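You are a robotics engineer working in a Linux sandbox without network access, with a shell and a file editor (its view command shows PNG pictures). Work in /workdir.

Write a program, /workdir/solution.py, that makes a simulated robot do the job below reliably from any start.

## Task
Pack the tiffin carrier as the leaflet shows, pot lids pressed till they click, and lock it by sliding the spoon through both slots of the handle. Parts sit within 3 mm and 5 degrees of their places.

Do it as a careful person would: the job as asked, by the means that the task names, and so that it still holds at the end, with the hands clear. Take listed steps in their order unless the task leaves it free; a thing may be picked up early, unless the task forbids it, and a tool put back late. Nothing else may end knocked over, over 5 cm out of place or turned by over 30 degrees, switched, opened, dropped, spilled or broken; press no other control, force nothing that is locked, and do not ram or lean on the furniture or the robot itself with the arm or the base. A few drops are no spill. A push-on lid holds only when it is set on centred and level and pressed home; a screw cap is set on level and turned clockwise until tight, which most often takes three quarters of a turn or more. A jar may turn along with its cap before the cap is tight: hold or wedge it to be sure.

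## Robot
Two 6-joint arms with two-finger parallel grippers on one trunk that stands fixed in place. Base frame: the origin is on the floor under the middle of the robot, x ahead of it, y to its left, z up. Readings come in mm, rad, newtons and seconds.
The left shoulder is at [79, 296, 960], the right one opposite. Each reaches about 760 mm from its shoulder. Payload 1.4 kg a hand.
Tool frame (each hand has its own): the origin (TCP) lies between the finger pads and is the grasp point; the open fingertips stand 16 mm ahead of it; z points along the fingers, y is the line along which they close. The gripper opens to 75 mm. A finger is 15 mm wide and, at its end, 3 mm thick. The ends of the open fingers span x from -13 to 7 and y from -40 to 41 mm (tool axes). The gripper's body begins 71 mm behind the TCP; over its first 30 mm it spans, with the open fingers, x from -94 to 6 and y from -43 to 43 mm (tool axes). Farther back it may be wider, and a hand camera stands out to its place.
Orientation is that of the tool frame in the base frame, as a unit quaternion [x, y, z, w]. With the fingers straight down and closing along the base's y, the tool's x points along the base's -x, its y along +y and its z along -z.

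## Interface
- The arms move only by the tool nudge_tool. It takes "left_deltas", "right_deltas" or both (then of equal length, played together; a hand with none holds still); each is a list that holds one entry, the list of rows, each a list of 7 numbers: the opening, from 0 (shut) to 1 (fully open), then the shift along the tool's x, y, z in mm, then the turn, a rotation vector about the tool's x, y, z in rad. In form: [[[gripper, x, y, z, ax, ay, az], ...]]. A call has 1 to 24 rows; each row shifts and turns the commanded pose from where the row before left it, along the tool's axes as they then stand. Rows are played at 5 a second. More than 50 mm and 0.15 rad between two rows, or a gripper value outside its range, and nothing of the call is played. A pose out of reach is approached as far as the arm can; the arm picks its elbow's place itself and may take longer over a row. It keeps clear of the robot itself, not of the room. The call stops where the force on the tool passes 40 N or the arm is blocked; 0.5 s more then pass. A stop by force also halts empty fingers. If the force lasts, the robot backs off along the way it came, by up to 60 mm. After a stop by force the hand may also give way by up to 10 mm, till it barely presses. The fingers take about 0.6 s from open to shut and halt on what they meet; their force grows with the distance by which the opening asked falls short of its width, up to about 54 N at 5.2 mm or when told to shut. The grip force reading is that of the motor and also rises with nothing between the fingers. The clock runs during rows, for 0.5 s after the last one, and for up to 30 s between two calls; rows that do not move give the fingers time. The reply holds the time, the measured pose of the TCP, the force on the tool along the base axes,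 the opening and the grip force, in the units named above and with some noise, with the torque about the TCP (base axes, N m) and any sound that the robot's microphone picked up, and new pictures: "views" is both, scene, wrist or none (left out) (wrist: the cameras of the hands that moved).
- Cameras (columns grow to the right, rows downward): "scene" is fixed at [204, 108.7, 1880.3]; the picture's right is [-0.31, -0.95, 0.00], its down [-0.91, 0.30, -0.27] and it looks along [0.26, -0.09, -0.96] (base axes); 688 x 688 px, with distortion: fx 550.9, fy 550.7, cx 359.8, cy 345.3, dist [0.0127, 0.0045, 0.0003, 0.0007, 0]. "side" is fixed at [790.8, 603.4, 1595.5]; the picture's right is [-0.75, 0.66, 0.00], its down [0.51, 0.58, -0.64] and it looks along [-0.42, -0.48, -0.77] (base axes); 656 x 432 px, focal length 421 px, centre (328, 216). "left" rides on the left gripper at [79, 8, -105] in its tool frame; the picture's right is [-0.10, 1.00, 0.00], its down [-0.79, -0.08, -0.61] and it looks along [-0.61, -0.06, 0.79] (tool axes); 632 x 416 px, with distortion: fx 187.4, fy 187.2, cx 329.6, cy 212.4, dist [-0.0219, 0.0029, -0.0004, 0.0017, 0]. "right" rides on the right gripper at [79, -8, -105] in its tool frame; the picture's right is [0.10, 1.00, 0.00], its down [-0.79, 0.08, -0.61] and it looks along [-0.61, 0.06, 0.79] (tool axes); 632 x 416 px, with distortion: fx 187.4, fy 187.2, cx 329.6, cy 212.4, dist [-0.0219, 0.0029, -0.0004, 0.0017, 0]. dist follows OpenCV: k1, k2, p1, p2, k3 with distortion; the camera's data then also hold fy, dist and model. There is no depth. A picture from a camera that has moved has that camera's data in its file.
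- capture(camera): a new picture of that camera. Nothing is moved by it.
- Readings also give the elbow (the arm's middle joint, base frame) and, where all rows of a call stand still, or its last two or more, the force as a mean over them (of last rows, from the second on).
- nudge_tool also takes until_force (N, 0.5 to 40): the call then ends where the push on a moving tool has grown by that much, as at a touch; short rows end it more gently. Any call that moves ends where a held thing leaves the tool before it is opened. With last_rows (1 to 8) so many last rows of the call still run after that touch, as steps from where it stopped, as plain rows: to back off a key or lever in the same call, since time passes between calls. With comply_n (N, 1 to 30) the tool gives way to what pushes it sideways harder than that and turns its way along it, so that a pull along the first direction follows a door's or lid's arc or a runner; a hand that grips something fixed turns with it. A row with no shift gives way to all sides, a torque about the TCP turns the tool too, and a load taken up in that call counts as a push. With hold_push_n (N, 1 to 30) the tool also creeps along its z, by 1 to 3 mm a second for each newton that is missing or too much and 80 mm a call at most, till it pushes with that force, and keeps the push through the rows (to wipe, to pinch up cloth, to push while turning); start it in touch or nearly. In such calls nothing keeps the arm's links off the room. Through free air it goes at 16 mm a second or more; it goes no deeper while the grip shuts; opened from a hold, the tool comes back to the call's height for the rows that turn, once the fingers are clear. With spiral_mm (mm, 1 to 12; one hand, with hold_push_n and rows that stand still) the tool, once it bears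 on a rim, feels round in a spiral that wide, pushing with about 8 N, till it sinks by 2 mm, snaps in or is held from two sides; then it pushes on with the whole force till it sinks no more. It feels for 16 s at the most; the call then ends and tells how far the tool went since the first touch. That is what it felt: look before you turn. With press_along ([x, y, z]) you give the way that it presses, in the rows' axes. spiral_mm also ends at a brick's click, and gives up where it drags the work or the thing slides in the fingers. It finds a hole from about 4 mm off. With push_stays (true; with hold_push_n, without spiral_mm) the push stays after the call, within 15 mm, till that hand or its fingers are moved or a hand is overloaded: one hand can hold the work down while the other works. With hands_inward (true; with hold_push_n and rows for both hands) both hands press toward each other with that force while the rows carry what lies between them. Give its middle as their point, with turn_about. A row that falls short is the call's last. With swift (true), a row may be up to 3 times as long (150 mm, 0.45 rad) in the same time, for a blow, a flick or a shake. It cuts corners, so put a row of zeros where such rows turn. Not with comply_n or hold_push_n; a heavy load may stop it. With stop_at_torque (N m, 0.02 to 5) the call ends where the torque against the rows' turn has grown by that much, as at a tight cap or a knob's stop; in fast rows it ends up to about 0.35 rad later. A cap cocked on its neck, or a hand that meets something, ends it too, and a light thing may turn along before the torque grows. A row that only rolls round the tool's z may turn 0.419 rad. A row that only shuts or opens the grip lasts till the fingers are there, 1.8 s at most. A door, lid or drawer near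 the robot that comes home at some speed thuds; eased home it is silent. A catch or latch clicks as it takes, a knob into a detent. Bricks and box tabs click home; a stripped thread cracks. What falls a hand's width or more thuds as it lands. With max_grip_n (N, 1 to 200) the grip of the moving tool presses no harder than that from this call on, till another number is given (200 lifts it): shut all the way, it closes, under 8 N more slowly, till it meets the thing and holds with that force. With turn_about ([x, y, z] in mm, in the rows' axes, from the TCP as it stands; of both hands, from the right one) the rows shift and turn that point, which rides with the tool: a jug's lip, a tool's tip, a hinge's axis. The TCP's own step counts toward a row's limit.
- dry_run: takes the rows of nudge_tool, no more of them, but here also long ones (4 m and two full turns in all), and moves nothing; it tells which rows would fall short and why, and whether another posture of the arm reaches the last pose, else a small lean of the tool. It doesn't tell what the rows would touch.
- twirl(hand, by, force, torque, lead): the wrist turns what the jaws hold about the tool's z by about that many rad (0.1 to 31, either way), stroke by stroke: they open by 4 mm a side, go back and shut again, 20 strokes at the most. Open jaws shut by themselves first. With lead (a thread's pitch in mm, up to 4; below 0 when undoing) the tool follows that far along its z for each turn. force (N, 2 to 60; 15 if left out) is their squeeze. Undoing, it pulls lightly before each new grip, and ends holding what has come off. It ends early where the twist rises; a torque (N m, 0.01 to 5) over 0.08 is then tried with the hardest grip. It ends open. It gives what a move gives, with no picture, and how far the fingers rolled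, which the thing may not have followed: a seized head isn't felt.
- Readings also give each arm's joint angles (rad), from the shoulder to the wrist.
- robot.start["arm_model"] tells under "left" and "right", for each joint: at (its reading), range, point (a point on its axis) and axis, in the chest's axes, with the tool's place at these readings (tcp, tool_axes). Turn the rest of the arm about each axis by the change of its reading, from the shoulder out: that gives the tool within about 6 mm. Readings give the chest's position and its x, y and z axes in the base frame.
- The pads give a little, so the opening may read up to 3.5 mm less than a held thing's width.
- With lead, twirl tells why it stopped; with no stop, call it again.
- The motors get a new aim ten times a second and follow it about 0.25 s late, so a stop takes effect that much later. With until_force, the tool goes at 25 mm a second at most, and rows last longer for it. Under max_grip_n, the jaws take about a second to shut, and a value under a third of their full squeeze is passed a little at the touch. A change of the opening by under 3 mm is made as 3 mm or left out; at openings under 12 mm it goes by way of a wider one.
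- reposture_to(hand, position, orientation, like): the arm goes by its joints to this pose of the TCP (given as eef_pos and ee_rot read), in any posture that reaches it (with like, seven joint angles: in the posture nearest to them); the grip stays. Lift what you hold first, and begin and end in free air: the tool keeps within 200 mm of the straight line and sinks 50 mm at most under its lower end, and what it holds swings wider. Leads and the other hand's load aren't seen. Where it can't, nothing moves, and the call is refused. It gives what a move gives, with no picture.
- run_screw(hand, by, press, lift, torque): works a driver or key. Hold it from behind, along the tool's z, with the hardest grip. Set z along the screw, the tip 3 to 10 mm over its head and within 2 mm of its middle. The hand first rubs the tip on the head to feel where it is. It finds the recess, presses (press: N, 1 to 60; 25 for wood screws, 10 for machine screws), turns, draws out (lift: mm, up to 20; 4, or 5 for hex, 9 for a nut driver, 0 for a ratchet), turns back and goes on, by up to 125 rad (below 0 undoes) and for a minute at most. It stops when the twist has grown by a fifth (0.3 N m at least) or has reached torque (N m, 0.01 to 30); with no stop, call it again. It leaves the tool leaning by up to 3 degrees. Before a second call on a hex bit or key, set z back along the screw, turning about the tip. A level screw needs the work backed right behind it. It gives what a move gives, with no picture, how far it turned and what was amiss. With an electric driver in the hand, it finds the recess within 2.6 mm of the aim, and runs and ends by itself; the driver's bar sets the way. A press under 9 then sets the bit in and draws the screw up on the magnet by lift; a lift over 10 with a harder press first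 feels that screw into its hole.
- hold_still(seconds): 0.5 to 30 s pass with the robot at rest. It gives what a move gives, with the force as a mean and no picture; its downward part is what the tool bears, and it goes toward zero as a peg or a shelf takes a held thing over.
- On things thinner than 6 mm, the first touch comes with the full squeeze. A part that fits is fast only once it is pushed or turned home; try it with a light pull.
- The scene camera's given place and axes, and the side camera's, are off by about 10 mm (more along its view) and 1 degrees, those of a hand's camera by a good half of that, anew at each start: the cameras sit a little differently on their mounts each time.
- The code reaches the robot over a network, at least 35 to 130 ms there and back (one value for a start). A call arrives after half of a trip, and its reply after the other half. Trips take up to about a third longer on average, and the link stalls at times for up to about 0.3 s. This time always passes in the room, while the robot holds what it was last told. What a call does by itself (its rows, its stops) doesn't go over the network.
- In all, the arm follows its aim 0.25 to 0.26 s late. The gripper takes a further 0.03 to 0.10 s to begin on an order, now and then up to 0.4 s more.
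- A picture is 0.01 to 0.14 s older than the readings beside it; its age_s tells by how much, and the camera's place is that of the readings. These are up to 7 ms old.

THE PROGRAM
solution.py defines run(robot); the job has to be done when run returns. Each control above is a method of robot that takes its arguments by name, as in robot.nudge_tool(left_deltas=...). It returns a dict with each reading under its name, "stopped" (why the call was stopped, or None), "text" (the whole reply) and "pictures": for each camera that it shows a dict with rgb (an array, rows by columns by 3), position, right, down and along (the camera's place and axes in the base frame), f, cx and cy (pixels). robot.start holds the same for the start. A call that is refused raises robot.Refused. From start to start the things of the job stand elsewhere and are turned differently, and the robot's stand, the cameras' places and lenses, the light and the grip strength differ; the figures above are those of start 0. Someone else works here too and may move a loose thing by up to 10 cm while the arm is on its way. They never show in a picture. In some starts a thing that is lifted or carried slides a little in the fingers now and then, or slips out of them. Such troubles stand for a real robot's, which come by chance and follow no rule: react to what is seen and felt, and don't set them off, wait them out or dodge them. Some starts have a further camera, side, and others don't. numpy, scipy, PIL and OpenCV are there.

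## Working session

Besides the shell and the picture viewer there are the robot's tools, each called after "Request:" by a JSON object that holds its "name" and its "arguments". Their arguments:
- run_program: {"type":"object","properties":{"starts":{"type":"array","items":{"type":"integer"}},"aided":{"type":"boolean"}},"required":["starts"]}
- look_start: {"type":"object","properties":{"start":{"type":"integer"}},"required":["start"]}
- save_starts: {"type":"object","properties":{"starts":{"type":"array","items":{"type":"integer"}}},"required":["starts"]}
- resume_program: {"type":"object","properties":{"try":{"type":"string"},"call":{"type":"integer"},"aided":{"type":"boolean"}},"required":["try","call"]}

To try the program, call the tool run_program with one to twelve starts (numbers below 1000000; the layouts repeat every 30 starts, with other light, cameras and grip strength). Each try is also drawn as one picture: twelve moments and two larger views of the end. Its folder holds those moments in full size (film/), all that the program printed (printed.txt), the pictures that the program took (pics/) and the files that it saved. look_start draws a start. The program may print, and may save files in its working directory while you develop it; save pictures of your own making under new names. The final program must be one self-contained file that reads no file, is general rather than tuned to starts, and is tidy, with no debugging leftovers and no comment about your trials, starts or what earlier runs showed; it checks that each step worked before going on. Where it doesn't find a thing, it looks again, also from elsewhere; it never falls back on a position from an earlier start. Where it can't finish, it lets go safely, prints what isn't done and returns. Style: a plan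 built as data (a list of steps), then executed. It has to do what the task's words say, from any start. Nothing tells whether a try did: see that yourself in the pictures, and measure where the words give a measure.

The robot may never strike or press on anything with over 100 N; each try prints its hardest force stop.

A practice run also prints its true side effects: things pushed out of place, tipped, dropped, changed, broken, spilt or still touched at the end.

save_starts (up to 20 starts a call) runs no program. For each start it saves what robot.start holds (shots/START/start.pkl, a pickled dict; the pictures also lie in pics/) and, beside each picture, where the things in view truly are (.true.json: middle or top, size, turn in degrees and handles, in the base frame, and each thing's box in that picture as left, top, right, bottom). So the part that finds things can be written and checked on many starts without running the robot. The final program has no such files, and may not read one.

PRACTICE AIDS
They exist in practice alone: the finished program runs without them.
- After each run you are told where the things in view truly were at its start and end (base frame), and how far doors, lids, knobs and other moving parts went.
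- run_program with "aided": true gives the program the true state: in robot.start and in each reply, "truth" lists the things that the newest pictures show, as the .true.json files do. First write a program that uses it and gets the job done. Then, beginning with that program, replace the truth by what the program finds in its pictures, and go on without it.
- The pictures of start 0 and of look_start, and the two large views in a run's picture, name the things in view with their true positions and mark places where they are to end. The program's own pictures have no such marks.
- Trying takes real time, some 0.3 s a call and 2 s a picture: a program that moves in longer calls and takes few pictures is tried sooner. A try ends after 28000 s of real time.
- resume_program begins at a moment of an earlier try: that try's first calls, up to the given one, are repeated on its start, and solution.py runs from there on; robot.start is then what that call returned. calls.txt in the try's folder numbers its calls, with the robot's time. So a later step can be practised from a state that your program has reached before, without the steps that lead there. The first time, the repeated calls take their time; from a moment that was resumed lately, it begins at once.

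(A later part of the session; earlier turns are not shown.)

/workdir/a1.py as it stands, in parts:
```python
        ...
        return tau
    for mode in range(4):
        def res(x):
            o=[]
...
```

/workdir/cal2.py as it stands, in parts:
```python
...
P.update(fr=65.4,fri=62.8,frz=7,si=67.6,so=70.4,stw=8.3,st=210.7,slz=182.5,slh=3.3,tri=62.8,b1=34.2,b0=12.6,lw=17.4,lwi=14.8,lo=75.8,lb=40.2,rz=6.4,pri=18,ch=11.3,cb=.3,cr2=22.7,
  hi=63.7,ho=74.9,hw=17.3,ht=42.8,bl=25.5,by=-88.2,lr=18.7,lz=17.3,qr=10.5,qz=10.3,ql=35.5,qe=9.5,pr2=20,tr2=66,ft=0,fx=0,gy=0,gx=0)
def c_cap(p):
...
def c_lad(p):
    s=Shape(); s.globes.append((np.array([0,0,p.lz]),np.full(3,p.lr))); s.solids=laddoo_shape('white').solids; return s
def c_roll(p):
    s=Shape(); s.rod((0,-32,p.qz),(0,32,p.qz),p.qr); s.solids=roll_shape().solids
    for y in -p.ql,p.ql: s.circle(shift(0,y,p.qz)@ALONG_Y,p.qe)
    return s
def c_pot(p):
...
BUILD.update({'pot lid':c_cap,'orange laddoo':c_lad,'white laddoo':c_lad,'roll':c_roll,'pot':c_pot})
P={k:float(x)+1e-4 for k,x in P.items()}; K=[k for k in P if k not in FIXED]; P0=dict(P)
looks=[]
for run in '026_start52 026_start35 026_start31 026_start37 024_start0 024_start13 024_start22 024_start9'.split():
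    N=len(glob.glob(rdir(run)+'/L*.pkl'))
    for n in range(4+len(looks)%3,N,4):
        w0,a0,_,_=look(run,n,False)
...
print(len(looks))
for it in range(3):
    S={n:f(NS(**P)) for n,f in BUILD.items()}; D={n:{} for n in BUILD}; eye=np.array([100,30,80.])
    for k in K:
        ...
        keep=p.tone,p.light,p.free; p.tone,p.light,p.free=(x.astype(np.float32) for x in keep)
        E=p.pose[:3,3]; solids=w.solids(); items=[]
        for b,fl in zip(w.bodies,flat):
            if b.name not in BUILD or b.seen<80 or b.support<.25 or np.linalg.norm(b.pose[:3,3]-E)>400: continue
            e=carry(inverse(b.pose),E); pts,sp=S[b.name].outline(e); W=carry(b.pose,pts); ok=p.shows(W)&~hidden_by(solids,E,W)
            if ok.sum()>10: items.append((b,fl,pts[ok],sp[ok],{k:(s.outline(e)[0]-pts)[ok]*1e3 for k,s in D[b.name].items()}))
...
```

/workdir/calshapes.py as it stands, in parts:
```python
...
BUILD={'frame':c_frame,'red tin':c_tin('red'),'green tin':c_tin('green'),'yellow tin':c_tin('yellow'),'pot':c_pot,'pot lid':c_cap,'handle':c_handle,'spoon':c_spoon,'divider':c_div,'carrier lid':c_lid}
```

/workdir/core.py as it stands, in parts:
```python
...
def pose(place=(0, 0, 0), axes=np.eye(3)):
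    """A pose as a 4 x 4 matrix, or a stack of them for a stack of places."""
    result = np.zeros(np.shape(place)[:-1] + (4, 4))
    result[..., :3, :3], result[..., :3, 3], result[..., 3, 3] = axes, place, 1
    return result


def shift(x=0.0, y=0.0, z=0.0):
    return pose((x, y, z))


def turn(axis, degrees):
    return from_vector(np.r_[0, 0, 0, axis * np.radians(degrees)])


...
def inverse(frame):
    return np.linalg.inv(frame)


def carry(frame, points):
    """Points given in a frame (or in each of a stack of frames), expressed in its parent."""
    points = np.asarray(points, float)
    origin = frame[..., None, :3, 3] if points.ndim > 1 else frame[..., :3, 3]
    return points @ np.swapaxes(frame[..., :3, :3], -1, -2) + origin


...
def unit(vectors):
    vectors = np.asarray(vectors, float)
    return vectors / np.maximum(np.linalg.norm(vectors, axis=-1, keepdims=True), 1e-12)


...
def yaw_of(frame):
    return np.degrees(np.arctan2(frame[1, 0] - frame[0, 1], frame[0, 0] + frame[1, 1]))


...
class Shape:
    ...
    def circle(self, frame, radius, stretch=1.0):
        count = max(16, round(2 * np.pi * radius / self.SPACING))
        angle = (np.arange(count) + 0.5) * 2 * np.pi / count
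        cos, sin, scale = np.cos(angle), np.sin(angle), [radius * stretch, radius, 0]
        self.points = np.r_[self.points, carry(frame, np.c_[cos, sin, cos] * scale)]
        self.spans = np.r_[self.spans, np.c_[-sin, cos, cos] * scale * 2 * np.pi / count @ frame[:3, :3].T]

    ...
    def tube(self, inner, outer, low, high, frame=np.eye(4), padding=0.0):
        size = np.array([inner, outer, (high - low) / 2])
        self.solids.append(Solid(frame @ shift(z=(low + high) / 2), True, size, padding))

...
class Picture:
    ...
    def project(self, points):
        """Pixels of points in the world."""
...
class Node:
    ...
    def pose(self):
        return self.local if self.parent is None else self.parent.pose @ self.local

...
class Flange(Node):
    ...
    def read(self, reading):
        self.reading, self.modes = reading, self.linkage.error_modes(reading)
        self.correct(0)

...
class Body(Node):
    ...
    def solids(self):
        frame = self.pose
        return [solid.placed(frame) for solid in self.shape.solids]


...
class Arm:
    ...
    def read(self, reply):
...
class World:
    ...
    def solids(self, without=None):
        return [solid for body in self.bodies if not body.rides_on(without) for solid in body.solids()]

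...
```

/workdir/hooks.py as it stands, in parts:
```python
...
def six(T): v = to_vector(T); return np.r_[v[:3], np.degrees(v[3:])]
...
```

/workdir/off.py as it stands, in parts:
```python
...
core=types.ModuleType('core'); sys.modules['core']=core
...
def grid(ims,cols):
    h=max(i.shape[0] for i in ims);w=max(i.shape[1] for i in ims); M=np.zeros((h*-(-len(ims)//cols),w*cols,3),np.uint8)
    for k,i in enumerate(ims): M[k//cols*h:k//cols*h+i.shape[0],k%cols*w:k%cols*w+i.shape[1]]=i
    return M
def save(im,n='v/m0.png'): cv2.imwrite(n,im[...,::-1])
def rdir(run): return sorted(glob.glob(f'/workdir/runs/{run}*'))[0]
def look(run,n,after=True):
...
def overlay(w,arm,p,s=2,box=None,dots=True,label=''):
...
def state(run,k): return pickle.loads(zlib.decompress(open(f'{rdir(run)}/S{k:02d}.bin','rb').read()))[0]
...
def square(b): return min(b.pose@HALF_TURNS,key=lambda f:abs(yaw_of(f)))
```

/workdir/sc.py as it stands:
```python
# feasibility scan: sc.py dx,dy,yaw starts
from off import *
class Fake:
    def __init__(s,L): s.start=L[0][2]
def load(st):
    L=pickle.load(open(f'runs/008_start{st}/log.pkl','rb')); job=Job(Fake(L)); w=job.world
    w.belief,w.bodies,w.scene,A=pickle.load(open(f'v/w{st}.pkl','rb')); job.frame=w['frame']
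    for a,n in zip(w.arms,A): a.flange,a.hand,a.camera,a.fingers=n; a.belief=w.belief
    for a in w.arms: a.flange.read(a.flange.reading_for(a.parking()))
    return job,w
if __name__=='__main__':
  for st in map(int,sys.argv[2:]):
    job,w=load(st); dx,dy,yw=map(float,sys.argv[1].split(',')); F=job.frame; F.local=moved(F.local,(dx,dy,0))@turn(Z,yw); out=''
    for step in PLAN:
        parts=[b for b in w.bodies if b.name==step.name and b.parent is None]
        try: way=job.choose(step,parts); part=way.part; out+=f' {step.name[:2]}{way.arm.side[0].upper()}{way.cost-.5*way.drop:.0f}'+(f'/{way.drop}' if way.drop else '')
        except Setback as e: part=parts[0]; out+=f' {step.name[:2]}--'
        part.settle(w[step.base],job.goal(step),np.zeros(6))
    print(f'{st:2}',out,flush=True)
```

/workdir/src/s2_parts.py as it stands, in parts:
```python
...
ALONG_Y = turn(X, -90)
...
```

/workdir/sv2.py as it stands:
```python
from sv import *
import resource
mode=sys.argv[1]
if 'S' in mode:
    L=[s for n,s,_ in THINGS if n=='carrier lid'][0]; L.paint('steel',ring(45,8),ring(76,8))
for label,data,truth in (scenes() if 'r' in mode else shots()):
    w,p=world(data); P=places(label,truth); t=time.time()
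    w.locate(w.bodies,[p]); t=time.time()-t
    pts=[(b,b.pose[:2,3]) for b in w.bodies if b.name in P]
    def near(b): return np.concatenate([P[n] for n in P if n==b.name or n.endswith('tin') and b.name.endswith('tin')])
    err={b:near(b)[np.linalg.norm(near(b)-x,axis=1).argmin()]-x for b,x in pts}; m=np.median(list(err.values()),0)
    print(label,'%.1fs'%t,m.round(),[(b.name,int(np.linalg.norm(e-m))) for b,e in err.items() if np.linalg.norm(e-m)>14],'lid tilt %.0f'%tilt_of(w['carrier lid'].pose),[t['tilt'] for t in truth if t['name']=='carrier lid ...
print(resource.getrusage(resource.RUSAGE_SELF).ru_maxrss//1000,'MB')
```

```bash
cd /workdir && export OMP_NUM_THREADS=1; python3 lg.py 028_start33 12 13 | cut -c1-240; grep FRAME runs/028_start33/log.txt | cut -c1-50
```

```text
STEP 12 orange laddoo call 316
WAY orange laddoo right cost 19.6 drop 24 from [ 561.  -281.   758.9] pick h10 p45 r-5 put h64 p44 r-5 grip [-7.4  0.8 26.8]
c317 r4 [526.9 45.3 893.8] lag [-0.7 -0.8 -0.1] 0.3 F [2 2 -0] g12.6
c318 r4 [486.3 59.8 905.7] lag [0.3 0.8 0] 0.1 F [-1 -2 -1] g12.6
c319 r10 [551.2 -275.8 842.7] lag [1.6 -0.6 -2.3] 0.4 F [-2 0 -0] g12.6
c320 r1 [552.0 -276.6 841.9] lag [0.8 0.2 -1.5] 0.4 F [-2 0 1] g48.7
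LOOK 77 c321 r h[-0.2 0.1 -0.3] fg0.55  | orange laddoo 143 s0.57 d[0.2 -0.2 0 0 0 0]
c322 r3 [553.2 -277.9 814.7] lag [0.3 -1.2 -2.0] 0.5 F [1 0 -0] g48.7
c323 r3 [553.4 -281.8 786.4] lag [0.8 -0.7 -2.5] 0.6 F [-1 1 1] g48.7
c324 r2 [553.4 -281.8 785.9] lag [0.8 -0.7 -2.0] 0.3 F [-1 1 0] g36.4
c325 r4 [552.4 -283.2 838.7] lag [1.6 0.6 -0.1] 0.6 F [-1 0 -1] g36.4 T[569 -267 829 y-1 t0]
LOOK 78 c326 r h[0 1.1 0.4] fg0.60  | orange laddoo 84 s0.52 d[0.1 0.1 -0.4 0 0 0]
c327 r19 [549.1 45.2 910] lag [1.3 -0.5 -1.0] 0.5 F [-5 -2 -2] g36.4 T[562 67 901 y53 t1]
LOOK 79 c328 r h[-0.6 0.1 -0.1] fg0.54  | frame 495 s0.30 d[0.4 -0.2 0 0 0 -1.9]
LOOK 80 c328 r h[-0.1 0.1 0] fg0.54
c329 r3 [549.1 44.4 878.3] lag [1.2 -0.6 0.2] 0.2 F [6 3 0] g36.4 T[563 64 868 y52 t1]
LOOK 81 c330 r h[0.8 0.1 0.2] fg0.54  | frame 358 s0.35 d[-0.1 1.3 0 0 -0.1 0.4] | orange laddoo 48 s0.30 d[0 0 -0.1 0 0 0]
c331 r1 [548.7 44.9 869.4] lag [1.4 -0.5 -0.7] 0.3 F [-5 -4 -1] g36.4 T[564 64 861 y52 t1]
c332 r1 [549.9 44.7 870.9] lag [0.2 -0.3 -2.2] 0.1 F [-3 -3 -0] g41.2
c333 r3 [549.6 45.8 899.2] lag [-0.9 -0.2 1.2] 0.3 F [-1 -1 -1] g41.2
LOOK 82 c334 r h[0.1 -0.6 0.3] fg0.52  | orange laddoo 24 s0.53 d[-0.4 -1.1 0 0 0 0]
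MISFIT orange laddoo [0.8 0 0] [0.7 -0.5 0 0 0 80.1]
FRAME [540.9 18.0 758.8 -0.1 0 -16.9] | divider [1.0 -0.6 59.6 -0.6 -0.2 0.9] T[552 31 836 y-16 t1] | orange laddoo [2.0 34.7 58.3 -0.8 0.5 79.8] T[564 64 835 y52 t1]
TRUE orange laddoo [2.4 35.0 -7.0] yaw -22 tilt 1 basetilt 1 est [0.7 -0.5 0 0 0 80.1] goal [0 35.0 3.4]
STEP 13 orange laddoo call 334
WAY orange laddoo right cost 29.8 drop 29 from [ 630.9 -280.8  758.9] pick h0 p50 r-5 put h-17 p50 r-6 grip [-8.2  0.8 26.1]
c335 r17 [621.2 -276.6 843.4] lag [1.2 1.5 -2.4] 0.2 F [-4 -1 0] g41.2
c336 r1 [621.4 -276.6 844.0] lag [1.0 1.5 -3.0] 0.2 F [-0 0 1] g49.3
LOOK 83 c337 r h[-0.2 0.4 0.1] fg0.55  | orange laddoo 144 s0.39 d[0.1 -0.3 0 0 0 0]
c338 r1 [622.7 -276.5 841.8] lag [0.6 1.3 -3.1] 0.2 F [-2 -0 0] g49.3
LOOK 84 c339 r h[-0.1 0.1 0] fg0.56  | orange laddoo 144 s0.38 d[0.1 0 0 0 0 0]
c340 r2 [622.3 -277.2 813.8] lag [1.0 -0.2 -2.9] 0.2 F [1 1 1] g49.3
c341 r3 [622.4 -279.1 784.6] lag [1.2 -1.0 -2.4] 0.2 F [-0 1 1] g49.3
c342 r1 [622.5 -280 783.8] lag [1.4 -0.9 -1.3] 0.3 F [-0 0 0] g49.3
c343 r2 [623.5 -280 783.5] lag [0.4 -0.9 -1.0] 0.3 F [1 1 -1] g36.1
c344 r4 [622.7 -280.4 836.3] lag [2.1 -0.5 0.6] 0.4 F [0 1 -2] g36.4 T[640 -267 829 y0 t0]
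LOOK 85 c345 r h[0.8 0.4 0.5] fg0.53  | orange laddoo 75 s0.61 d[0.5 0.1 0.2 0 0 0]
c346 r11 [416.5 -12.5 907.5] lag [-0.2 0.5 0.8] 0.3 F [-2 -3 -1] g36.4 T[434 0 902 y-17 t1]
c347 r4 [471.3 -12.5 908.9] lag [0.1 0.9 -1.3] 0.4 F [-2 -4 -0] g36.4 T[488 -1 903 y-18 t1]
c348 r4 [524.7 -11.2 908.2] lag [0.2 0.7 -1.3] 0.1 F [-3 -3 -0] g36.4 T[542 1 903 y-17 t1]
LOOK 86 c349 r h[-0.6 0 -0.4] fg0.58  | frame 803 s0.31 d[0.9 -2.0 0 -0.1 0 1.8] | orange laddoo 75 s0.64 d[0.4 0 0 0 0 0]
c350 r1 [525.7 -12.2 906.8] lag [0.2 -0.3 -0.3] 0.2 F [4 4 1] g36.4 T[543 0 899 y-15 t1]
c351 r3 [525.6 -12.9 879.4] lag [0 -0.8 -2.3] 0.2 F [1 2 1] g36.4 T[542 0 873 y-15 t1]
c352 r1 [525.4 -12.7 878.2] lag [0.1 -1.7 -2.1] 0.5 F [1 2 0] g36.4 T[543 0 872 y-15 t1]
c353 r1 [525.0 -13.0 878.2] lag [0.5 -2.2 -2.4] 0.5 F [0 2 0] g36.4 T[542 0 872 y-15 t1]
LOOK 87 c354 r h[0.6 0.4 -0.4] fg0.60  | orange laddoo 45 s0.69 d[0.1 0 0 0 0 0]
c355 r1 [527.4 -12.5 873.9] lag [-1.1 -4.1 -4.5] 1.1 F [3 5 1] g36.4 T[545 1 868 y-15 t1]
c356 r1 [526.7 -13.5 870.7] lag [-1.3 -4.6 -2.8] 0.9 F [3 5 1] g36.4 T[544 0 864 y-15 t1]
c357 r1 [526.8 -13.5 870.5] lag [-1.9 -5.3 -1.8] 0.9 F [2 4 0] g36.4 T[544 0 864 y-15 t1]
c358 r1 [526.3 -13.7 870.8] lag [-2.0 -6.0 -1.2] 1.0 F [3 4 -0] g36.4 T[544 -1 864 y-15 t1]
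c359 r1 [525.9 -15.4 869.8] lag [-1.6 -4.3 -0.2] 0.9 F [2 2 -0] g41.2
c360 r3 [523.2 -17.2 895.8] lag [1.9 -0.8 2.3] 0.4 F [1 -0 -1] g41.4
c361 r1 [525.7 -12.8 901.9] lag [1.8 -1.6 -1.2] 0.2 F [-2 -1 1] g41.4
LOOK 88 c362 r h[-0.9 -0.4 -0.2] fg0.62  | frame 771 s0.26 d[-4.7 -2.6 0 0 0 2.4] | orange laddoo 39 s0.22 d[-0.2 0.2 0 0 0 0]
LOOK 89 c362 r h[-0.3 -0.2 0.3] fg0.62  | orange laddoo 39 s0.24 d[-0.1 0.2 0 0 0 0]
MISFIT orange laddoo [1.6 0 0] [-0.3 1.5 0 0 0 0.2]
FRAME [536.7 13.4 758.8 -0.2 0.1 -12.3] | orange laddoo [3.3 35.2 58.4 -0.7 0.7 79.8] T[559 61 835 y55 t1] | orange laddoo [0.8 -32.8 59.2 -0.9 0.1 -0.1] T[543 -2 837 y-14 t1]
TRUE orange laddoo [0.7 -29.6 -5.0] yaw 89 tilt 1 basetilt 1 est [-0.3 1.5 0 0 0 0.2] goal [0 -35.0 3.4]
  FRAME [543.8 16.6 758.9 0.1 0.0 -17.4]
  FRAME [543.1 17.2 759.1 -0.0 0.3 -17.1] | red ti
  FRAME [543.3 17.4 759.0 -0.1 0.1 -17.1] | red ti
  FRAME [542.9 16.7 758.9 -0.0 0.0 -17.1] | red ti
  FRAME [543.4 18.7 758.8 0.0 0.0 -16.8] | pot [-1
  FRAME [543.1 17.2 758.9 -0.0 0.1 -17.0] | pot [-
  FRAME [541.3 14.4 759.0 -0.1 0.1 -17.8] | pot [3
  FRAME [541.1 16.4 758.9 0.1 0.0 -17.0] | pot lid
  FRAME [540.9 16.3 758.8 -0.1 0.2 -15.9] | pot li
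  FRAME [540.9 16.4 758.8 -0.1 0.2 -15.5] | pot li
  FRAME [541.2 15.0 758.8 -0.0 0.1 -14.3] | pot li
  FRAME [540.9 15.6 758.9 -0.0 0.2 -15.3] | green 
  FRAME [540.9 18.0 758.8 -0.1 0.0 -16.9] | divide
  FRAME [536.7 13.4 758.8 -0.2 0.1 -12.3] | orange
  FRAME [538.5 12.7 758.7 -0.2 0.1 -13.4] | orange
  FRAME [537.9 12.9 758.7 -0.4 0.2 -12.9] | white 
  FRAME [536.8 13.5 758.7 -0.2 0.2 -13.1] | white 
  FRAME [537.7 13.7 758.7 -0.2 0.2 -13.4] | yellow
  FRAME [537.3 14.5 758.6 -0.2 0.3 -13.3] | roll [
  FRAME [537.0 14.5 758.5 -0.2 0.3 -13.4] | roll [
  FRAME [537.4 13.1 758.4 -0.3 0.2 -13.3] | roll [
  FRAME [537.0 11.8 758.6 -0.7 0.4 -13.7] | carrie
  FRAME [537.3 14.5 758.2 -0.8 0.3 -13.7] | handle
```

```bash
cd /workdir && export OMP_NUM_THREADS=1; pkill -f sv2.py; cat sc3.py why.py; cat src/s4*.py
```

```text
# offline: rehearsal and dry plan with routes on saved worlds
from sc import *
import time
G.f=sys.stdout; print=core._print
def detail(job,step,way):
    H=HANDLING[step.name]; a=way.arm; T=way.origin@way.grip; P=moved(job.goal(step)@way.put_turn@way.grip,way.drop*Z); w=job.world
    c=lambda T,g,wo:clearance(a,T[None],g,w.solids(wo))[0]
    return f'{step.name[:7]} {a.side[0]} c{way.cost:.0f} d{way.drop} {describe(T)} r{a.room(T[None])[0]:.0f} c{c(T,H.width+H.spare,None):.0f} > {describe(P)} r{a.room(P[None])[0]:.0f} c{c(P,H.width+H.release,way.part):.1f}'
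def jump(arm,T): arm.flange.read(arm.flange.reading_for(T))
def trav(w,arm,T):
    try: r=route(arm,T,w.solids(arm.load)); s=str([round(float(c)) for _,c in r])
    except Setback as e: s='NOWAY'
    jump(arm,T); return s
def move(job,step,whim):
    w=job.world; job.way=way=job.choose(step); arm,part=way.arm,way.part; H=HANDLING[step.name]; txt=detail(job,step,way)
    for a in w.arms:
        if a is not arm: txt+=' park'*(trav(w,a,a.parking())=='NOWAY')
    part.local=job.homes[part]=way.origin; T=part.pose@way.grip; r1=trav(w,arm,drawn_back(T,55)); jump(arm,T); part.settle(arm.hand,part.pose,np.zeros(6)); arm.load=part; arm.gap=H.width; jump(arm,moved(T,H.lift*Z))
    r2=trav(w,arm,job.holding_at(way,step,step.entry[0])); P=job.holding_at(way,step,(0,0,0))
    part.settle(step.base and w[step.base],job.goal(step)@way.put_turn,np.zeros(6)); arm.load=None; arm.gap=H.width+H.release; jump(arm,drawn_back(P,30))
    if VERB or way.cost-.5*way.drop>14 or 'NOWAY' in r1+r2 or 'park' in txt or step.base is None: print('  ',txt,r1,r2)
Job.move=move; VERB=os.environ.get('V')
if __name__=="__main__":
  for st in map(int,sys.argv[1:]):
    job,w=load(st); job.frame_home=job.frame.pose; job.homes={}; print('START',st,v(job.frame.pose[:2,3],0))
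    for step in PLAN:
        try: getattr(job,step.action)(step,0)
        except Setback as e: print('  ',e); p=job.candidates(step)[0]; p.settle(w[step.base],job.goal(step),np.zeros(6)); job.packed.append(p)
from sc3 import *
def why(w,arm,T,gap,without=None):
    own=gripper_balls(gap); P=carry(T,own[:,:3]); r=own[:,3]; out=[((P[:,2]-r-759).min(),'table',own[(P[:,2]-r).argmin()])]
    for b in w.bodies:
        if not b.rides_on(without):
            d=np.min([s.distance(P) for s in b.solids()],0)-r; out.append((d.min(),b.name,own[d.argmin()]))
    return ' | '.join(f'{n} {d:.1f} {v(p,0)}' for d,n,p in sorted(out,key=lambda o:o[0])[:3])
def upto(st,place,k,away=False):
    job,w=load(st); job.frame.local=moved(square(job.frame),(*place[:2],0))@turn(Z,place[2]); job.homes={}
    if away: w['handle'].local=job.spare_place()
    for step in PLAN[:k]:
        if step.action=='pack':
            try: p=job.choose(step).part
            except Setback: p=job.candidates(step)[0]
            p.settle(w[step.base],job.goal(step),np.zeros(6)); job.packed.append(p)
    return job,w
def show(job,k):
    step=PLAN[k]; way=job.choose(step); H=HANDLING[step.name]; print(detail(job,step,way)); w=job.world
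    print('   pick',why(w,way.arm,way.origin@way.grip,H.width+H.spare))
    print('   put ',why(w,way.arm,moved(job.goal(step)@way.put_turn@way.grip,(way.drop-4*step.clicks)*Z),H.width+H.release,way.part))
# ---------------------------------------------------------------- the arms' kinematics

class Linkage:
    """Closed-form kinematics of an arm: a turning base, three links in one plane and a two-axis wrist."""

    PLATE_EDGE = 112, -66
    STIFFNESS = 1000 * np.array([300, 400, 380, 17, 17, 17])

    def __init__(self, model, chest):
        joints = np.linalg.norm(model["axis"], axis=1) > 0.5
        points, axes = np.array(model["point"])[joints] + chest, unit(np.array(model["axis"])[joints])
        tool = pose(np.array(model["tcp"]) + chest, Rotation.from_matrix(np.array(model["tool_axes"]).T).as_matrix())
        centre = points[5] + axes[5] * ((points[4] - points[5]) @ axes[5])
        self.wrist = carry(inverse(tool), centre)
        self.base = np.r_[points[0, :2], points[1, 2]]
        self.lengths = np.linalg.norm(np.diff([self.base, *points[1:4], centre], axis=0), axis=1)
        angles, _, own_axes = self.posture(tool)
        signs = np.sign(dot(axes, own_axes))
        travel = (np.array(model["range"]) - np.array(model["at"])[:, None])[joints]
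        self.limits = np.sort(angles[:, None] + signs[:, None] * travel, axis=1)

    def posture(self, tool):
        """Angles, points and axes of the six joints for a pose of the tool, or for a stack of poses."""
        offset, upper, fore, last = self.lengths
        centre, x, z = carry(tool, self.wrist), tool[..., :3, 0], tool[..., :3, 2]
        out = unit((centre - self.base) * [1, 1, 0])
        side = np.cross(Z, out)
        link = unit(z - side * dot(z, side)[..., None])
        bend_axis = np.cross(link, side)
        shoulder, wrist = self.base + offset * out, centre - last * link
        reach, rise = dot(wrist - shoulder, out), (wrist - shoulder)[..., 2]
        span = np.hypot(reach, rise)
        first = np.arctan2(rise, reach) + np.arccos(np.clip((upper ** 2 + span ** 2 - fore ** 2) / (2 * upper * span), -1, 1))
        second = np.arctan2(rise - upper * np.sin(first), reach - upper * np.cos(first))
        third = np.arctan2(dot(link, out), -link[..., 2]) - np.pi / 2
        elbow = shoulder + upper * (np.cos(first)[..., None] * out + np.sin(first)[..., None] * Z)
        angles = [np.arctan2(out[..., 1], out[..., 0]), -first, first - second, second - third,
                  np.arcsin(np.clip(dot(z, side), -1, 1)), np.arctan2(dot(np.cross(x, bend_axis), z), -dot(x, bend_axis))]
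        return (np.stack(angles, -1), np.stack([self.base + 0 * out, shoulder, elbow, wrist, centre, centre], -2),
                np.stack([Z + 0 * out, side, side, side, bend_axis, z], -2))

    def room(self, tool):
        """How many degrees a pose leaves to the nearest limit; negative where it can't be reached."""
        angles, points, _ = self.posture(tool)
        spare = np.degrees(np.minimum(angles - self.limits[:, 0], self.limits[:, 1] - angles))
        span = np.linalg.norm(points[..., 3, :] - points[..., 1, :], axis=-1)
        stretch = (self.lengths[1] + self.lengths[2] - span - 4) / 2
        fold = (np.linalg.norm((points[..., 3, :] - self.base)[..., :2], axis=-1) - 130) / 2
        return np.min([spare[..., [0, 1, 3, 5]].min(-1), spare[..., 4] - 12, stretch, fold, self.off_mount(tool) / 2], axis=0)

    def off_mount(self, tool):
        """How far the gripper stays from the plate that carries the arms, and from the arm's own shoulder."""
        places = carry(tool, EXTREMITIES[:, :3]) - self.base
        beyond = places[..., ::2] - self.PLATE_EDGE
        plate = np.linalg.norm(np.maximum(beyond, 0), axis=-1) + np.minimum(beyond.max(-1), 0)
        return (np.minimum(plate, np.linalg.norm(places[..., :2], axis=-1) - 62) - EXTREMITIES[:, 3]).min(-1)

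    def balls(self, tools):
        """Points with radii that cover the wrist's motors and the forearm, for a stack of poses."""
        _, points, axes = self.posture(tools)
        elbow, wrist, centre = points[:, 2], points[:, 3], points[:, 4]
        balls = [(centre + along * axes[:, 4], 40) for along in (0, 20, 40, 60)] + [(wrist, 48)]
        balls += [(wrist + part * (elbow - wrist), 40) for part in (0.15, 0.3, 0.45, 0.6)]
        return np.stack([np.c_[place, np.full(len(place), radius)] for place, radius in balls], 1)

    def exerting(self, tool, force):
        """The command under which the soft joints make the tool, held fast at its pose, exert a force."""
        _, points, axes = self.posture(tool)
        bends = axes * (dot(axes, np.cross(tool[:3, 3] - points, force)) / self.STIFFNESS)[:, None]
        for point, bend in zip(points[::-1], bends[::-1]):
            tool = pose(point) @ from_vector(np.r_[0, 0, 0, bend]) @ pose(-point) @ tool
        return tool

    # How far the arm may differ from its readings: base shift and tilt, joint zeros, sag, link lengths.
    ERROR_SIZES = np.r_[20, 20, 8, 0.003, 0.003, 0.025, 0.015, 0.02, 0.04, 0.03, 0.03, 0.012, 0.012, 0.04, 0.04, 2, 2]

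    def error_modes(self, tool):
        """What each kind of error does to the wrist's centre, as small motions in the tool's axes."""
        _, points, axes = self.posture(tool)
        weight = carry(tool, self.wrist + 60 * Z)[..., None, :]
        sags = axes * dot(axes, np.cross(weight - points, -Z))[..., None] / 300
        none, links = 0 * axes, unit(np.diff(points[..., 1:4, :], axis=-2))
        turns = np.concatenate([none[..., :3, :], none[..., :2, :] + [X, Y], axes, sags[..., 1:5, :], 0 * links], -2)
        shifts = np.cross(turns, points[..., 5:, :] - points[..., [0] * 5 + [0, 1, 2, 3, 4, 5, 1, 2, 3, 4, 0, 0], :])
        shifts[..., :3, :], shifts[..., -2:, :] = np.eye(3), links
        return np.swapaxes(np.concatenate([shifts @ tool[..., :3, :3], turns @ tool[..., :3, :3]], -1), -1, -2)
```

```bash
cd /workdir && export OMP_NUM_THREADS=1; (V=1 python3 sc3.py 3 1 29 13 0 > /tmp/a.txt 2>&1 &) ; cat > t.py <<'EOF'
from off import *
print=core._print
for run in '028_start32 028_start33 028_start34 028_start46'.split():
    job=state(run,21); w=job.world; Yt=square(w['yellow tin']); Gt=square(w['green tin'])
    N=len(glob.glob(rdir(run)+'/L*.pkl')); truth=pickle.load(open(f'{rdir(run)}/L{N:03d}.pkl','rb'))[2]
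    g=[t for t in truth if t['name']=='green tin'][0]; R=pose(g['centre'])@turn(Z,(g['yaw']+180)%180-90)
    T=sorted([carry(inverse(R),t['centre']) for t in truth if 'roll' in t['name']],key=lambda p:p[0])
    print(run,'yellow in green',six(inverse(Gt)@Yt),'green tilt',six(Gt)[3:],[ (t['name'][:5],t['centre'],t['tilt']) for t in truth if t['name'] in('green tin','red tin','carrier lid')])
    for b,t in zip(sorted([b for b in w.bodies if b.name=='roll'],key=lambda b:(inverse(Yt)@b.pose)[0,3]),T):
        C=w.belief.covariance[b.slot,b.slot]; print('   est in yellow',(inverse(Yt)@b.pose)[:2,3],'sd',np.sqrt(np.diag(C))[:2],'est level from green',carry(inverse(pose(carry(Gt,[0,0,28]))@turn(Z,yaw_of(Gt))),carry(b.pose,[0,0,10]))[:2],'true',t[:2])
EOF
python3 t.py
```

```text
028_start32 yellow in green [ 1.5  0.7 50.5 -0.2  0.  -1.6] green tilt [ 0.7 -0.7  0.1] [('red t', [486.0, -43.0, 791.0], 0), ('green', [486.0, -43.0, 842.0], 1), ('carri', [487.0, -42.0, 925.0], 1)]
   est in yellow [-36.7   0.1] sd [0.3 0.7] est level from green [-35.6   1.5] true [-36.   1.]
   est in yellow [-0.8  1. ] sd [0.2 0.5] est level from green [0.2 1.4] true [0. 3.]
   est in yellow [34.7 -1.3] sd [0.3 1.3] est level from green [35.7 -2. ] true [36. -2.]
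028_start33 yellow in green [ 0.1  1.5 51.3  0.9  0.2 -1.9] green tilt [ -1.1   0.  -12.6] [('red t', [548.0, 31.0, 791.0], 0), ('green', [549.0, 30.0, 842.0], 1), ('carri', [549.0, 31.0, 927.0], 0)]
   est in yellow [-34.6   0.2] sd [0.4 1.1] est level from green [-34.5   3.2] true [-34.6   3.3]
   est in yellow [1.7 0. ] sd [0.4 0.7] est level from green [1.7 2. ] true [1.7 1.4]
   est in yellow [35.   0.5] sd [1.3 1.6] est level from green [35.   1.3] true [34.7  0.8]
028_start34 yellow in green [-0.5 -0.9 50.7  0.   0.1  0.2] green tilt [ -0.7  -0.5 -22.7] [('red t', [498.0, -95.0, 791.0], 0), ('green', [499.0, -96.0, 842.0], 1), ('carri', [497.0, -96.0, 925.0], 1)]
   est in yellow [-35.7  -0.3] sd [0.5 1.1] est level from green [-36.6  -1. ] true [-37.5  -3.3]
   est in yellow [-0.6 -0.3] sd [0.2 0.8] est level from green [-1.4 -0.8] true [-1.1 -2.6]
   est in yellow [33.9 -0.4] sd [0.3 0.9] est level from green [33.  -0.8] true [32.7 -0.8]
028_start46 yellow in green [ 1.3 -1.1 50.4 -0.   0.2  0.4] green tilt [ -0.8  -0.6 -21.1] [('red t', [496.0, -39.0, 791.0], 0), ('green', [497.0, -40.0, 842.0], 1), ('carri', [497.0, -40.0, 925.0], 1)]
   est in yellow [-34.   -0.2] sd [0.5 0.9] est level from green [-33.2  -1.1] true [-34.5   0.7]
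   est in yellow [ 3.2 -0.7] sd [0.6 2.2] est level from green [ 4.  -1.4] true [-0.2 -2.2]
   est in yellow [34.3 -0. ] sd [0.7 1.4] est level from green [35.1 -0.5] true [34.5 -0.7]
```

```bash
cd /workdir && export OMP_NUM_THREADS=1; cat > t.py <<'EOF'
from off import *
print=core._print
c=[]
for run in '028_start32 028_start33 028_start34 028_start46'.split():
    for n in range(3,len(glob.glob(rdir(run)+'/P*.pkl'))):
        C,B,A=pickle.load(open(f'{rdir(run)}/P{n:03d}.pkl','rb'))
        for k,(name,T,seen,sup) in enumerate(B):
            if name=='roll' and seen>100 and A:
                e=carry(inverse(T),C[:3,3]); c.append((run,n,k,np.linalg.norm(e),np.degrees(np.arccos(abs(unit(e)[1])))))
ims=[]
for lo,hi in (0,25),(25,35),(35,50),(50,65),(65,78),(78,91):
    for x in sorted([x for x in c if lo<=x[4]<hi],key=lambda x:x[3])[:9:4]:
        w,arm,p,_=look(x[0],x[1]); b=w.bodies[x[2]]; e=carry(inverse(b.pose),p.pose[:3,3]); u=p.project(carry(b.pose,[0,np.sign(e[1])*28,10])).astype(int); h=25
        if min(u)>h and u[1]<416-h: ims.append(overlay(w,arm,p,6,(u[0]-h,u[1]-h,u[0]+h,u[1]+h),True,'%s:%d %.0f %.0f'%(x[0][-2:],x[1],x[3],x[4])))
save(grid(ims,6))
EOF
python3 t.py; cat /tmp/a.txt
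```

```text
START 3 [606 59]
 REHEARSE [606.4 59.0 759.2 0.2 -0.1 1.1] 296.4 cpu 4
 REHEARSE [571.4 59.0 759.2 0.2 -0.0 -16.9] 33.5 cpu 8
 REHEARSE [575.3 37.2 759.2 0.2 -0.0 -16.9] 20.4 cpu 13
 REHEARSE [575.3 80.8 759.2 0.2 -0.0 -16.9] 35.3 cpu 15
 REHEARSE [593.4 23.3 759.2 0.2 -0.0 -16.9] 49.8 cpu 18
 REHEARSE [593.4 94.7 759.2 0.2 -0.0 -16.9] 47.1 cpu 20
   frame l c5 d0 h1 p40 r0 r19 c11 > h-17 p40 r0 r23 c25.0 [25] [21]
   red tin l c5 d0 h51 p40 r0 r55 c9 > h33 p40 r0 r36 c7.2 [9, 25] [13]
 REHEARSE [482.5 57.2 759.1 0.0 0.0 0.8] 159.3 cpu 25
 REHEARSE [487.1 402.0 759.0 0.0 0.0 0.0] 20.4 cpu 29
```

View /workdir/v/m0.png

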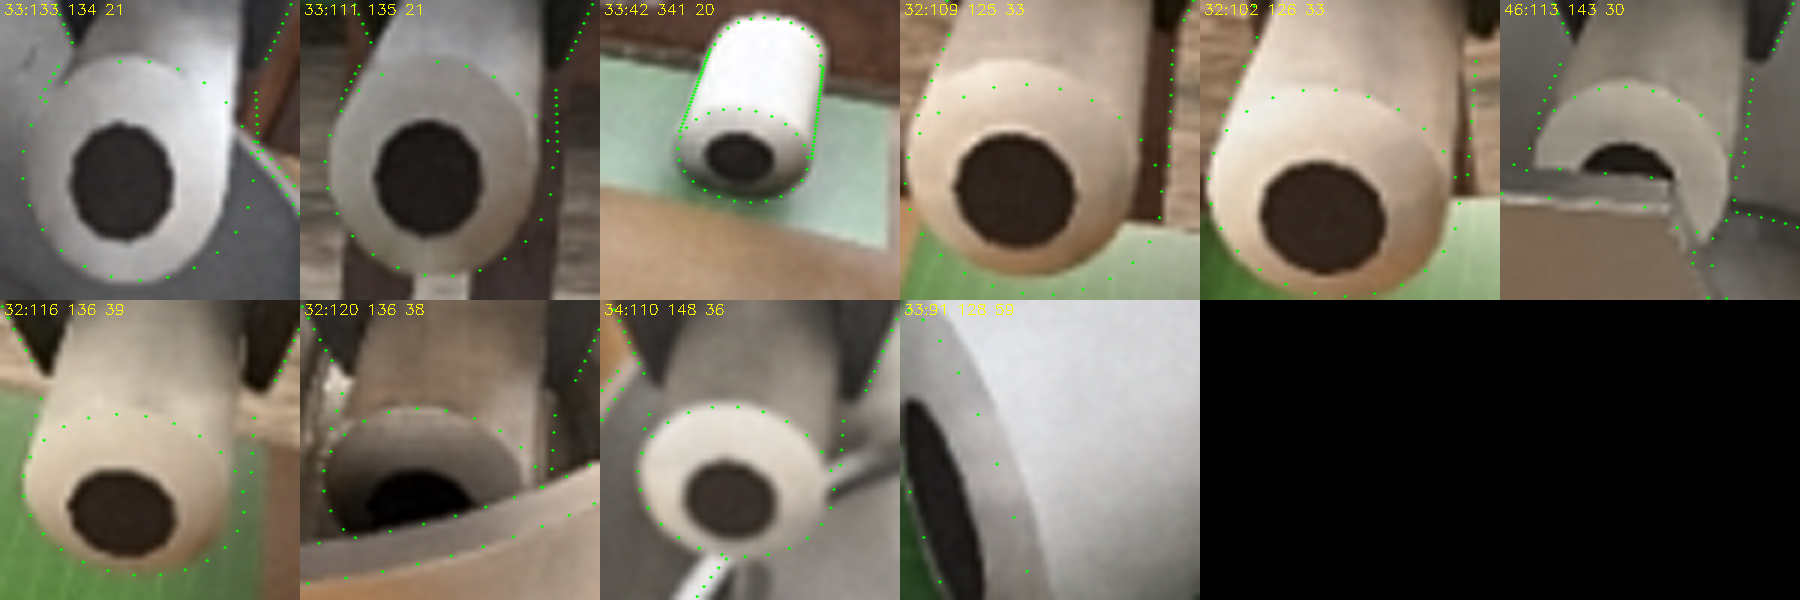

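```bash
cd /workdir && export OMP_NUM_THREADS=1; cat calshapes.py | head -40; grep -A0 -E "g18\.[0-9]/" runs/028_start34/log.txt | cut -c1-140 | head -4; python3 - <<'EOF'
s=open('cal2.py').read()
s=s.replace("""    for y in -p.ql,p.ql: s.circle(shift(0,y,p.qz)@ALONG_Y,p.qe)
""","""    for k in -1,1: s.circle(shift(0,k*p.ql,p.qz)@ALONG_Y,p.qe); s.circle(shift(0,k*p.qf,p.qz)@ALONG_Y,p.qg)
    s.solids=[]; s.tube(0,10.1,-32.5,32.5,shift(z=10.3)@ALONG_Y)
""").replace("ql=35.5,qe=9.5","ql=33.3,qe=10.4,qf=36.2,qg=5")
s=s.replace("P={k:float","FIXED=[k for k in P if k[0]!='q']\nP={k:float")
s=s.replace("'026_start52 026_start35 026_start31 026_start37 024_start0 024_start13 024_start22 024_start9'","'028_start32 028_start33 028_start34 028_start46 026_start52 026_start35 026_start31 026_start37'")
s=s.replace("for n in range(4+len(looks)%3,N,4):","for n in range(4,N):\n        if max([x[2] for x in pickle.load(open(f'{rdir(run)}/P{n:03d}.pkl','rb'))[1] if x[0]=='roll' and x[1][2,3]<765]+[0])<150: continue")
s=s.replace("solids=w.solids(); items=[]","items=[]\n        for b in w.bodies:\n            if b.name=='roll': b.shape=S['roll']\n        solids=w.solids()")
s=s.replace("if b.name not in BUILD or","if b.name not in BUILD or not fl or")
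s=s.replace("range(3):\n    S=","range(4):\n    S=")
open('cal3.py','w').write(s)
EOF
python3 cal3.py
```

```text
SIG=(2.5,2,2,1.5,1.5,1.2,1,1,.8,.8,.7,.7,.7)
P=dict(fr=66,fri=63,frz=7.5,frb=66,si=67.5,so=70.5,sw=13,stz=199,stw=8.6,st=210,slz=183,slw=7,slh=3.5,
 tr=66,tri=63,th=56,b1=33.5,b0=12,lw=17.5,lwi=15,lo=76,li=73.2,lt=50,lb=42,rr=22.2,rz=5,rs=34,
 pr=20,pri=18.2,ph=35,cr=22.7,ch=11,
 hz=70.3,hr=8.5,hl=38,hw=17.5,hi=62.6,ho=75,ht=43,hsz=13.5,hsw=8.5,hsh=4.5,hiz=22,
 pw=5.1,pt=2.5,p0=-61,p1=101,p2=113,by=-88,bz=4,bl=25,bw=17,
 dl=60,dt=1.3,dh=36,kr=14.2,kz=24,kd=8)
FIXED=('tr','th','pt','ph'); RESET=()
def c_frame(p):
    s=frame_shape(); s.points=s.spans=np.zeros((0,3)); s.solids=[]
    s.circle(shift(z=p.frz),p.fr); s.circle(shift(z=p.frz),p.fri); s.circle(shift(z=.2),p.frb); s.tube(0,p.fri,0,4); s.tube(p.fri,p.fr,0,p.frz)
    for side in HALF_TURNS:
        for y in p.si,p.so:
            half=np.array([[p.sw,y,10],[p.sw,y,p.stz],[p.stw,y,p.st]]); s.path(carry(side,np.r_[half,half[::-1]*[-1,1,1]])); s.rectangle(side@shift(0,y,p.slz)@ALONG_Y,p.slw,p.slh)
        s.box((-p.sw,p.si,0),(p.sw,p.so,p.stz),side); s.box((-p.stw,p.si,p.stz),(p.stw,p.so,p.st),side)
    return s
def c_tin(colour):
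    def f(p):
        s=Shape()
        for r,z in (p.tr,p.th),(p.tri,p.th),(p.tr,p.b1),(p.tr,p.b0): s.circle(shift(z=z),r)
        s.rod((0,0,12),(0,0,54),p.tr); s.tube(p.tri,p.tr,6,p.th); s.tube(0,61,0,3); s.tube(58,62,3,7)
        for side in HALF_TURNS:
            for x,y,z in (p.lw,p.lo,p.lt),(p.lwi,p.li,p.lt),(p.lw,p.lo,p.lb): s.path(carry(side,[(-x,65,z),(-x,y,z),(x,y,z),(x,65,z)]),spacing=1.8)
            s.box((-p.lw,p.li,p.lb),(p.lw,p.lo,p.lt),side); s.box((-p.lw,65,p.lb),(-p.lwi,p.lo,p.lt),side); s.box((p.lwi,65,p.lb),(p.lw,p.lo,p.lt),side)
        if colour=='red':
            for a in 0,120,240: s.circle(turn(Z,a)@shift(p.rs,0,p.rz),p.rr)
        return s
    return f
def c_pot(p):
    s=Shape(); s.circle(shift(z=p.ph),p.pr); s.circle(shift(z=p.ph),p.pri); s.rod((0,0,3),(0,0,34),p.pr); s.tube(p.pri,p.pr,0,35); s.tube(0,18.2,0,29.4); return s
def c_cap(p):
    s=Shape(); s.circle(shift(z=p.ch),p.cr); s.circle(shift(z=.3),p.cr); s.tube(0,p.cr,0,p.ch); return s
def c_handle(p):
    s=Shape(); s.rod((0,-37,p.hz),(0,37,p.hz),p.hr); s.tube(0,p.hr,-p.hl,p.hl,shift(z=p.hz)@ALONG_Y)
    for side in HALF_TURNS:
        s.circle(side@shift(0,p.hl,p.hz)@ALONG_Y,p.hr); s.rectangle(side@shift(0,(p.hi+p.ho)/2,p.ht),p.hw,(p.ho-p.hi)/2); s.rectangle(side@shift(0,p.ho,p.hsz)@ALONG_Y,p.hsw,p.hsh)
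        for x,y in product((-p.hw,p.hw),(p.hi,p.ho)): s.path(carry(side,[(x,y,1),(x,y,42)]))
        s.path(carry(side,[(-14,p.hi,p.hiz),(14,p.hi,p.hiz)]))
        s.box((-p.hw,p.hi,0),(p.hw,p.ho,p.ht),side); s.box((-2.5,38,68),(2.5,66,73),side); s.box((-2.5,64,43),(2.5,71,70),side)
    return s
   c378 r2 t686.8 r3.7 [334.0 -497.1 782.7] lag [1.6 0.8 -2.2] 0.2 F [0 -2 0] g18.9/3    {'max_grip_n': 200.0}
   c379 r4 t689.3 r8.0 [333.3 -497.8 837.2] lag [2.4 1.2 -1.3] 0.2 F [0 -0 -2] g18.9/3 T[343 -490 823 y-90 t2]   
--
   c382 r33 t698.2 r7.0 [461.1 -115.7 955.6] lag [1.0 -0.4 -0.7] 0.4 F [-4 -2 -2] g18.9/3 T[467 -82 943 y68 t1]   
171Traceback (most recent call last):
  File "/workdir/cal3.py", line 36, in <module>
    s=f(NS(**{**P,k:P[k]+1e-3})); a,b=s.outline(eye)[0],S[n].outline(eye)[0]
                                      ~~~~~~~~~^^^^^
  File "<string>", line 267, in outline
ValueError: The truth value of an array with more than one element is ambiguous. Use a.any() or a.all()
```

```bash
cd /workdir && export OMP_NUM_THREADS=1; sed -i 's/np.full(3,p.lr)/p.lr/' cal3.py cal2.py; python3 cal3.py; cat /tmp/a.txt | grep -v REHE
```

```text
171
0 {'pot lid': 0.479, 'frame': 0.394, 'roll': 0.44, 'orange ': 0.425, 'divider': 0.473, 'spoon': 0.586, 'handle': 0.44, 'white l': 0.56, 'pot': 0.445, 'carrier': 0.562}
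1 {'pot lid': 0.48, 'frame': 0.395, 'roll': 0.47, 'orange ': 0.424, 'divider': 0.474, 'spoon': 0.583, 'handle': 0.44, 'white l': 0.56, 'pot': 0.444, 'carrier': 0.562}
2 {'pot lid': 0.48, 'frame': 0.396, 'roll': 0.476, 'orange ': 0.424, 'divider': 0.474, 'spoon': 0.585, 'handle': 0.44, 'white l': 0.56, 'pot': 0.444, 'carrier': 0.562}
3 {'pot lid': 0.48, 'frame': 0.396, 'roll': 0.478, 'orange ': 0.425, 'divider': 0.474, 'spoon': 0.585, 'handle': 0.44, 'white l': 0.56, 'pot': 0.444, 'carrier': 0.562}
qr=10.37(-0.13~0.03) qz=10.54(+0.24~0.34) ql=34.29(+0.99~0.09) qe=10.27(-0.13~0.03) qf=36.59(+0.39~0.10) qg=5.43(+0.43~0.03)
START 3 [606 59]
   frame l c5 d0 h1 p40 r0 r19 c11 > h-17 p40 r0 r23 c25.0 [25] [21]
   red tin l c5 d0 h51 p40 r0 r55 c9 > h33 p40 r0 r36 c7.2 [9, 25] [13]
   handle l c2 d0 h-89 p-0 r30 r58 c6 > h-90 p0 r30 r19 c25.0 [12, 25] [21, 25, 14]
   pot l c10 d4 h-50 p35 r-0 r41 c6 > h-77 p35 r0 r19 c1.2 [14] [22, 4]
   pot r c10 d0 h-50 p40 r0 r40 c6 > h43 p40 r0 r26 c0.9 [25] [23, 9]
   pot l c3 d0 h-50 p40 r0 r25 c6 > h-17 p40 r0 r25 c11.4 [25, 25] [25, 14]
   pot lid l c15 d0 h-40 p35 r-0 r18 c6 > h-87 p35 r0 r11 c0.3 [13, 11, 25] [25, 25, 6]
   pot lid r c14 d0 h-0 p35 r-0 r67 c6 > h53 p35 r0 r14 c0.3 [25, 25] [18, 6]
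   pot lid r c7 d0 h30 p45 r-0 r54 c6 > h-7 p45 r0 r16 c4.3 [9, 13] [19, 25, 9]
   carrier l c5 d0 h-51 p20 r19 r36 c3 > h-0 p30 r0 r41 c25.0 [25] [24]
   green t l c3 d0 h-59 p40 r0 r19 c9 > h-77 p40 r0 r38 c18.6 [20] [25, 25]
   divider r c14 d0 h46 p50 r0 r39 c10 > h28 p50 r0 r29 c1.1 [25] [25, 25, 9, 7]
   orange  r c19 d24 h-0 p45 r-5 r69 c6 > h63 p45 r-5 r21 c3.7 [9, 24, 18] [25, 25, 10]
   orange  r c29 d29 h0 p50 r-5 r56 c6 > h-17 p50 r-5 r23 c1.3 [11, 25, 25] [17, 6]
   white l r c21 d20 h-30 p45 r5 r60 c6 > h-7 p45 r5 r17 c1.6 [6, 25] [9, 23, 4]
   white l r c18 d20 h-10 p35 r5 r27 c6 > h-7 p35 r5 r20 c1.3 [4, 11, 25] [25, 12]
   yellow  l c2 d0 h-39 p40 r0 r36 c9 > h-57 p40 r0 r35 c19.0 [25, 25] [20]
   roll r c17 d16 h-89 p40 r-0 r25 c6 > h73 p40 r-0 r14 c2.5 [25] [25, 14]
   roll r c11 d8 h-89 p40 r-10 r25 c5 > h73 p40 r-10 r18 c4.2 [8, 25] [25, 25]
   roll r c25 d4 h91 p30 r-20 r6 c-0 > h73 p30 r-20 r14 c1.7 [18, 13] [25, 21, 17]
   carrier l c6 d0 h-10 p40 r0 r62 c3 > h-27 p40 r0 r23 c25.0 [25] [17, 8]
   handle l c2 d0 h90 p0 r-45 r47 c6 > h73 p0 r-45 r22 c25.0 [9] [25, 19]
   spoon r c3 d0 h91 p35 r-0 r45 c7 > h73 p35 r-0 r19 c17.4 [25, 25] [11]
START 1 [569 -35]
   frame r c2 d0 h-1 p40 r0 r26 c11 > h-19 p40 r-0 r36 c25.0 [25] [25]
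   red tin l c8 d0 h29 p50 r0 r53 c7 > h11 p50 r0 r40 c6.8 [25] [13]
   handle l c2 d0 h-91 p-0 r45 r40 c6 > h-90 p0 r45 r35 c25.0 [10, 25] [25, 25, 15]
   pot l c13 d0 h-50 p40 r-0 r14 c6 > h-79 p40 r-0 r12 c0.9 [14] [23, 9]
   pot r c9 d4 h50 p35 r-0 r46 c6 > h51 p35 r0 r37 c1.9 [25] [25, 9]
   pot r c3 d0 h30 p35 r-0 r49 c6 > h-9 p35 r0 r25 c7.6 [9, 25, 25] [10, 10]
   pot lid r c9 d0 h-0 p10 r-0 r52 c6 > h61 p10 r0 r8 c3.8 [10, 25, 25] [25, 25, 5]
   pot lid r c13 d0 h40 p35 r-0 r46 c6 > h51 p35 r0 r37 c0.3 [4, 10, 25] [25, 16, 6]
   pot lid r c4 d0 h50 p35 r-0 r50 c6 > h-9 p35 r0 r24 c4.3 [11, 8] [25, 9]
   green t l c8 d0 h-70 p50 r0 r29 c8 > h-89 p50 r-0 r31 c25.0 [25] [25, 20]
   divider r c12 d0 h45 p50 r0 r42 c10 > h26 p50 r0 r53 c1.1 [25] [16, 25, 13, 7]
   orange  r c17 d24 h-30 p40 r-5 r57 c6 > h61 p40 r-5 r34 c3.4 [7, 22, 25] [18, 12]
   orange  r c21 d29 h0 p45 r-5 r50 c6 > h-39 p45 r-5 r17 c3.6 [14, 21, 25] [20, 5]
   white l r c17 d24 h0 p40 r-0 r63 c6 > h-19 p40 r-0 r20 c4.2 [7, 25] [12, 19]
   white l r c15 d20 h-10 p35 r0 r23 c6 > h-19 p35 r-0 r32 c2.9 [20, 25, 25] [24, 12]
   yellow  r c2 d0 h79 p30 r-0 r36 c9 > h61 p30 r0 r29 c25.0 [16, 24] [16]
   roll r c10 d8 h-91 p40 r10 r40 c5 > h71 p40 r10 r22 c4.2 [17, 25] [12, 17]
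   roll r c8 d8 h-91 p30 r-10 r46 c5 > h71 p30 r-10 r26 c4.3 [6, 16] [25, 23]
   roll r c9 d8 h-91 p40 r-10 r36 c5 > h71 p40 r-10 r25 c4.2 [25, 22] [25, 17]
   carrier l c8 d0 h-20 p45 r0 r53 c3 > h-39 p45 r-0 r18 c22.8 [25] [25, 25, 8]
   handle l c2 d0 h-90 p0 r60 r33 c6 > h-109 p0 r60 r42 c25.0 [23, 25] [25, 19]
   spoon r c2 d0 h89 p30 r-0 r45 c7 > h71 p30 r0 r26 c15.0 [25] [13]
START 29 [605 -5]
   frame l c5 d0 h1 p50 r0 r32 c11 > h-17 p50 r0 r44 c25.0 [25, 25] [25]
   red tin l c6 d0 h39 p50 r0 r50 c8 > h23 p50 r0 r33 c13.4 [9, 25] [13]
```

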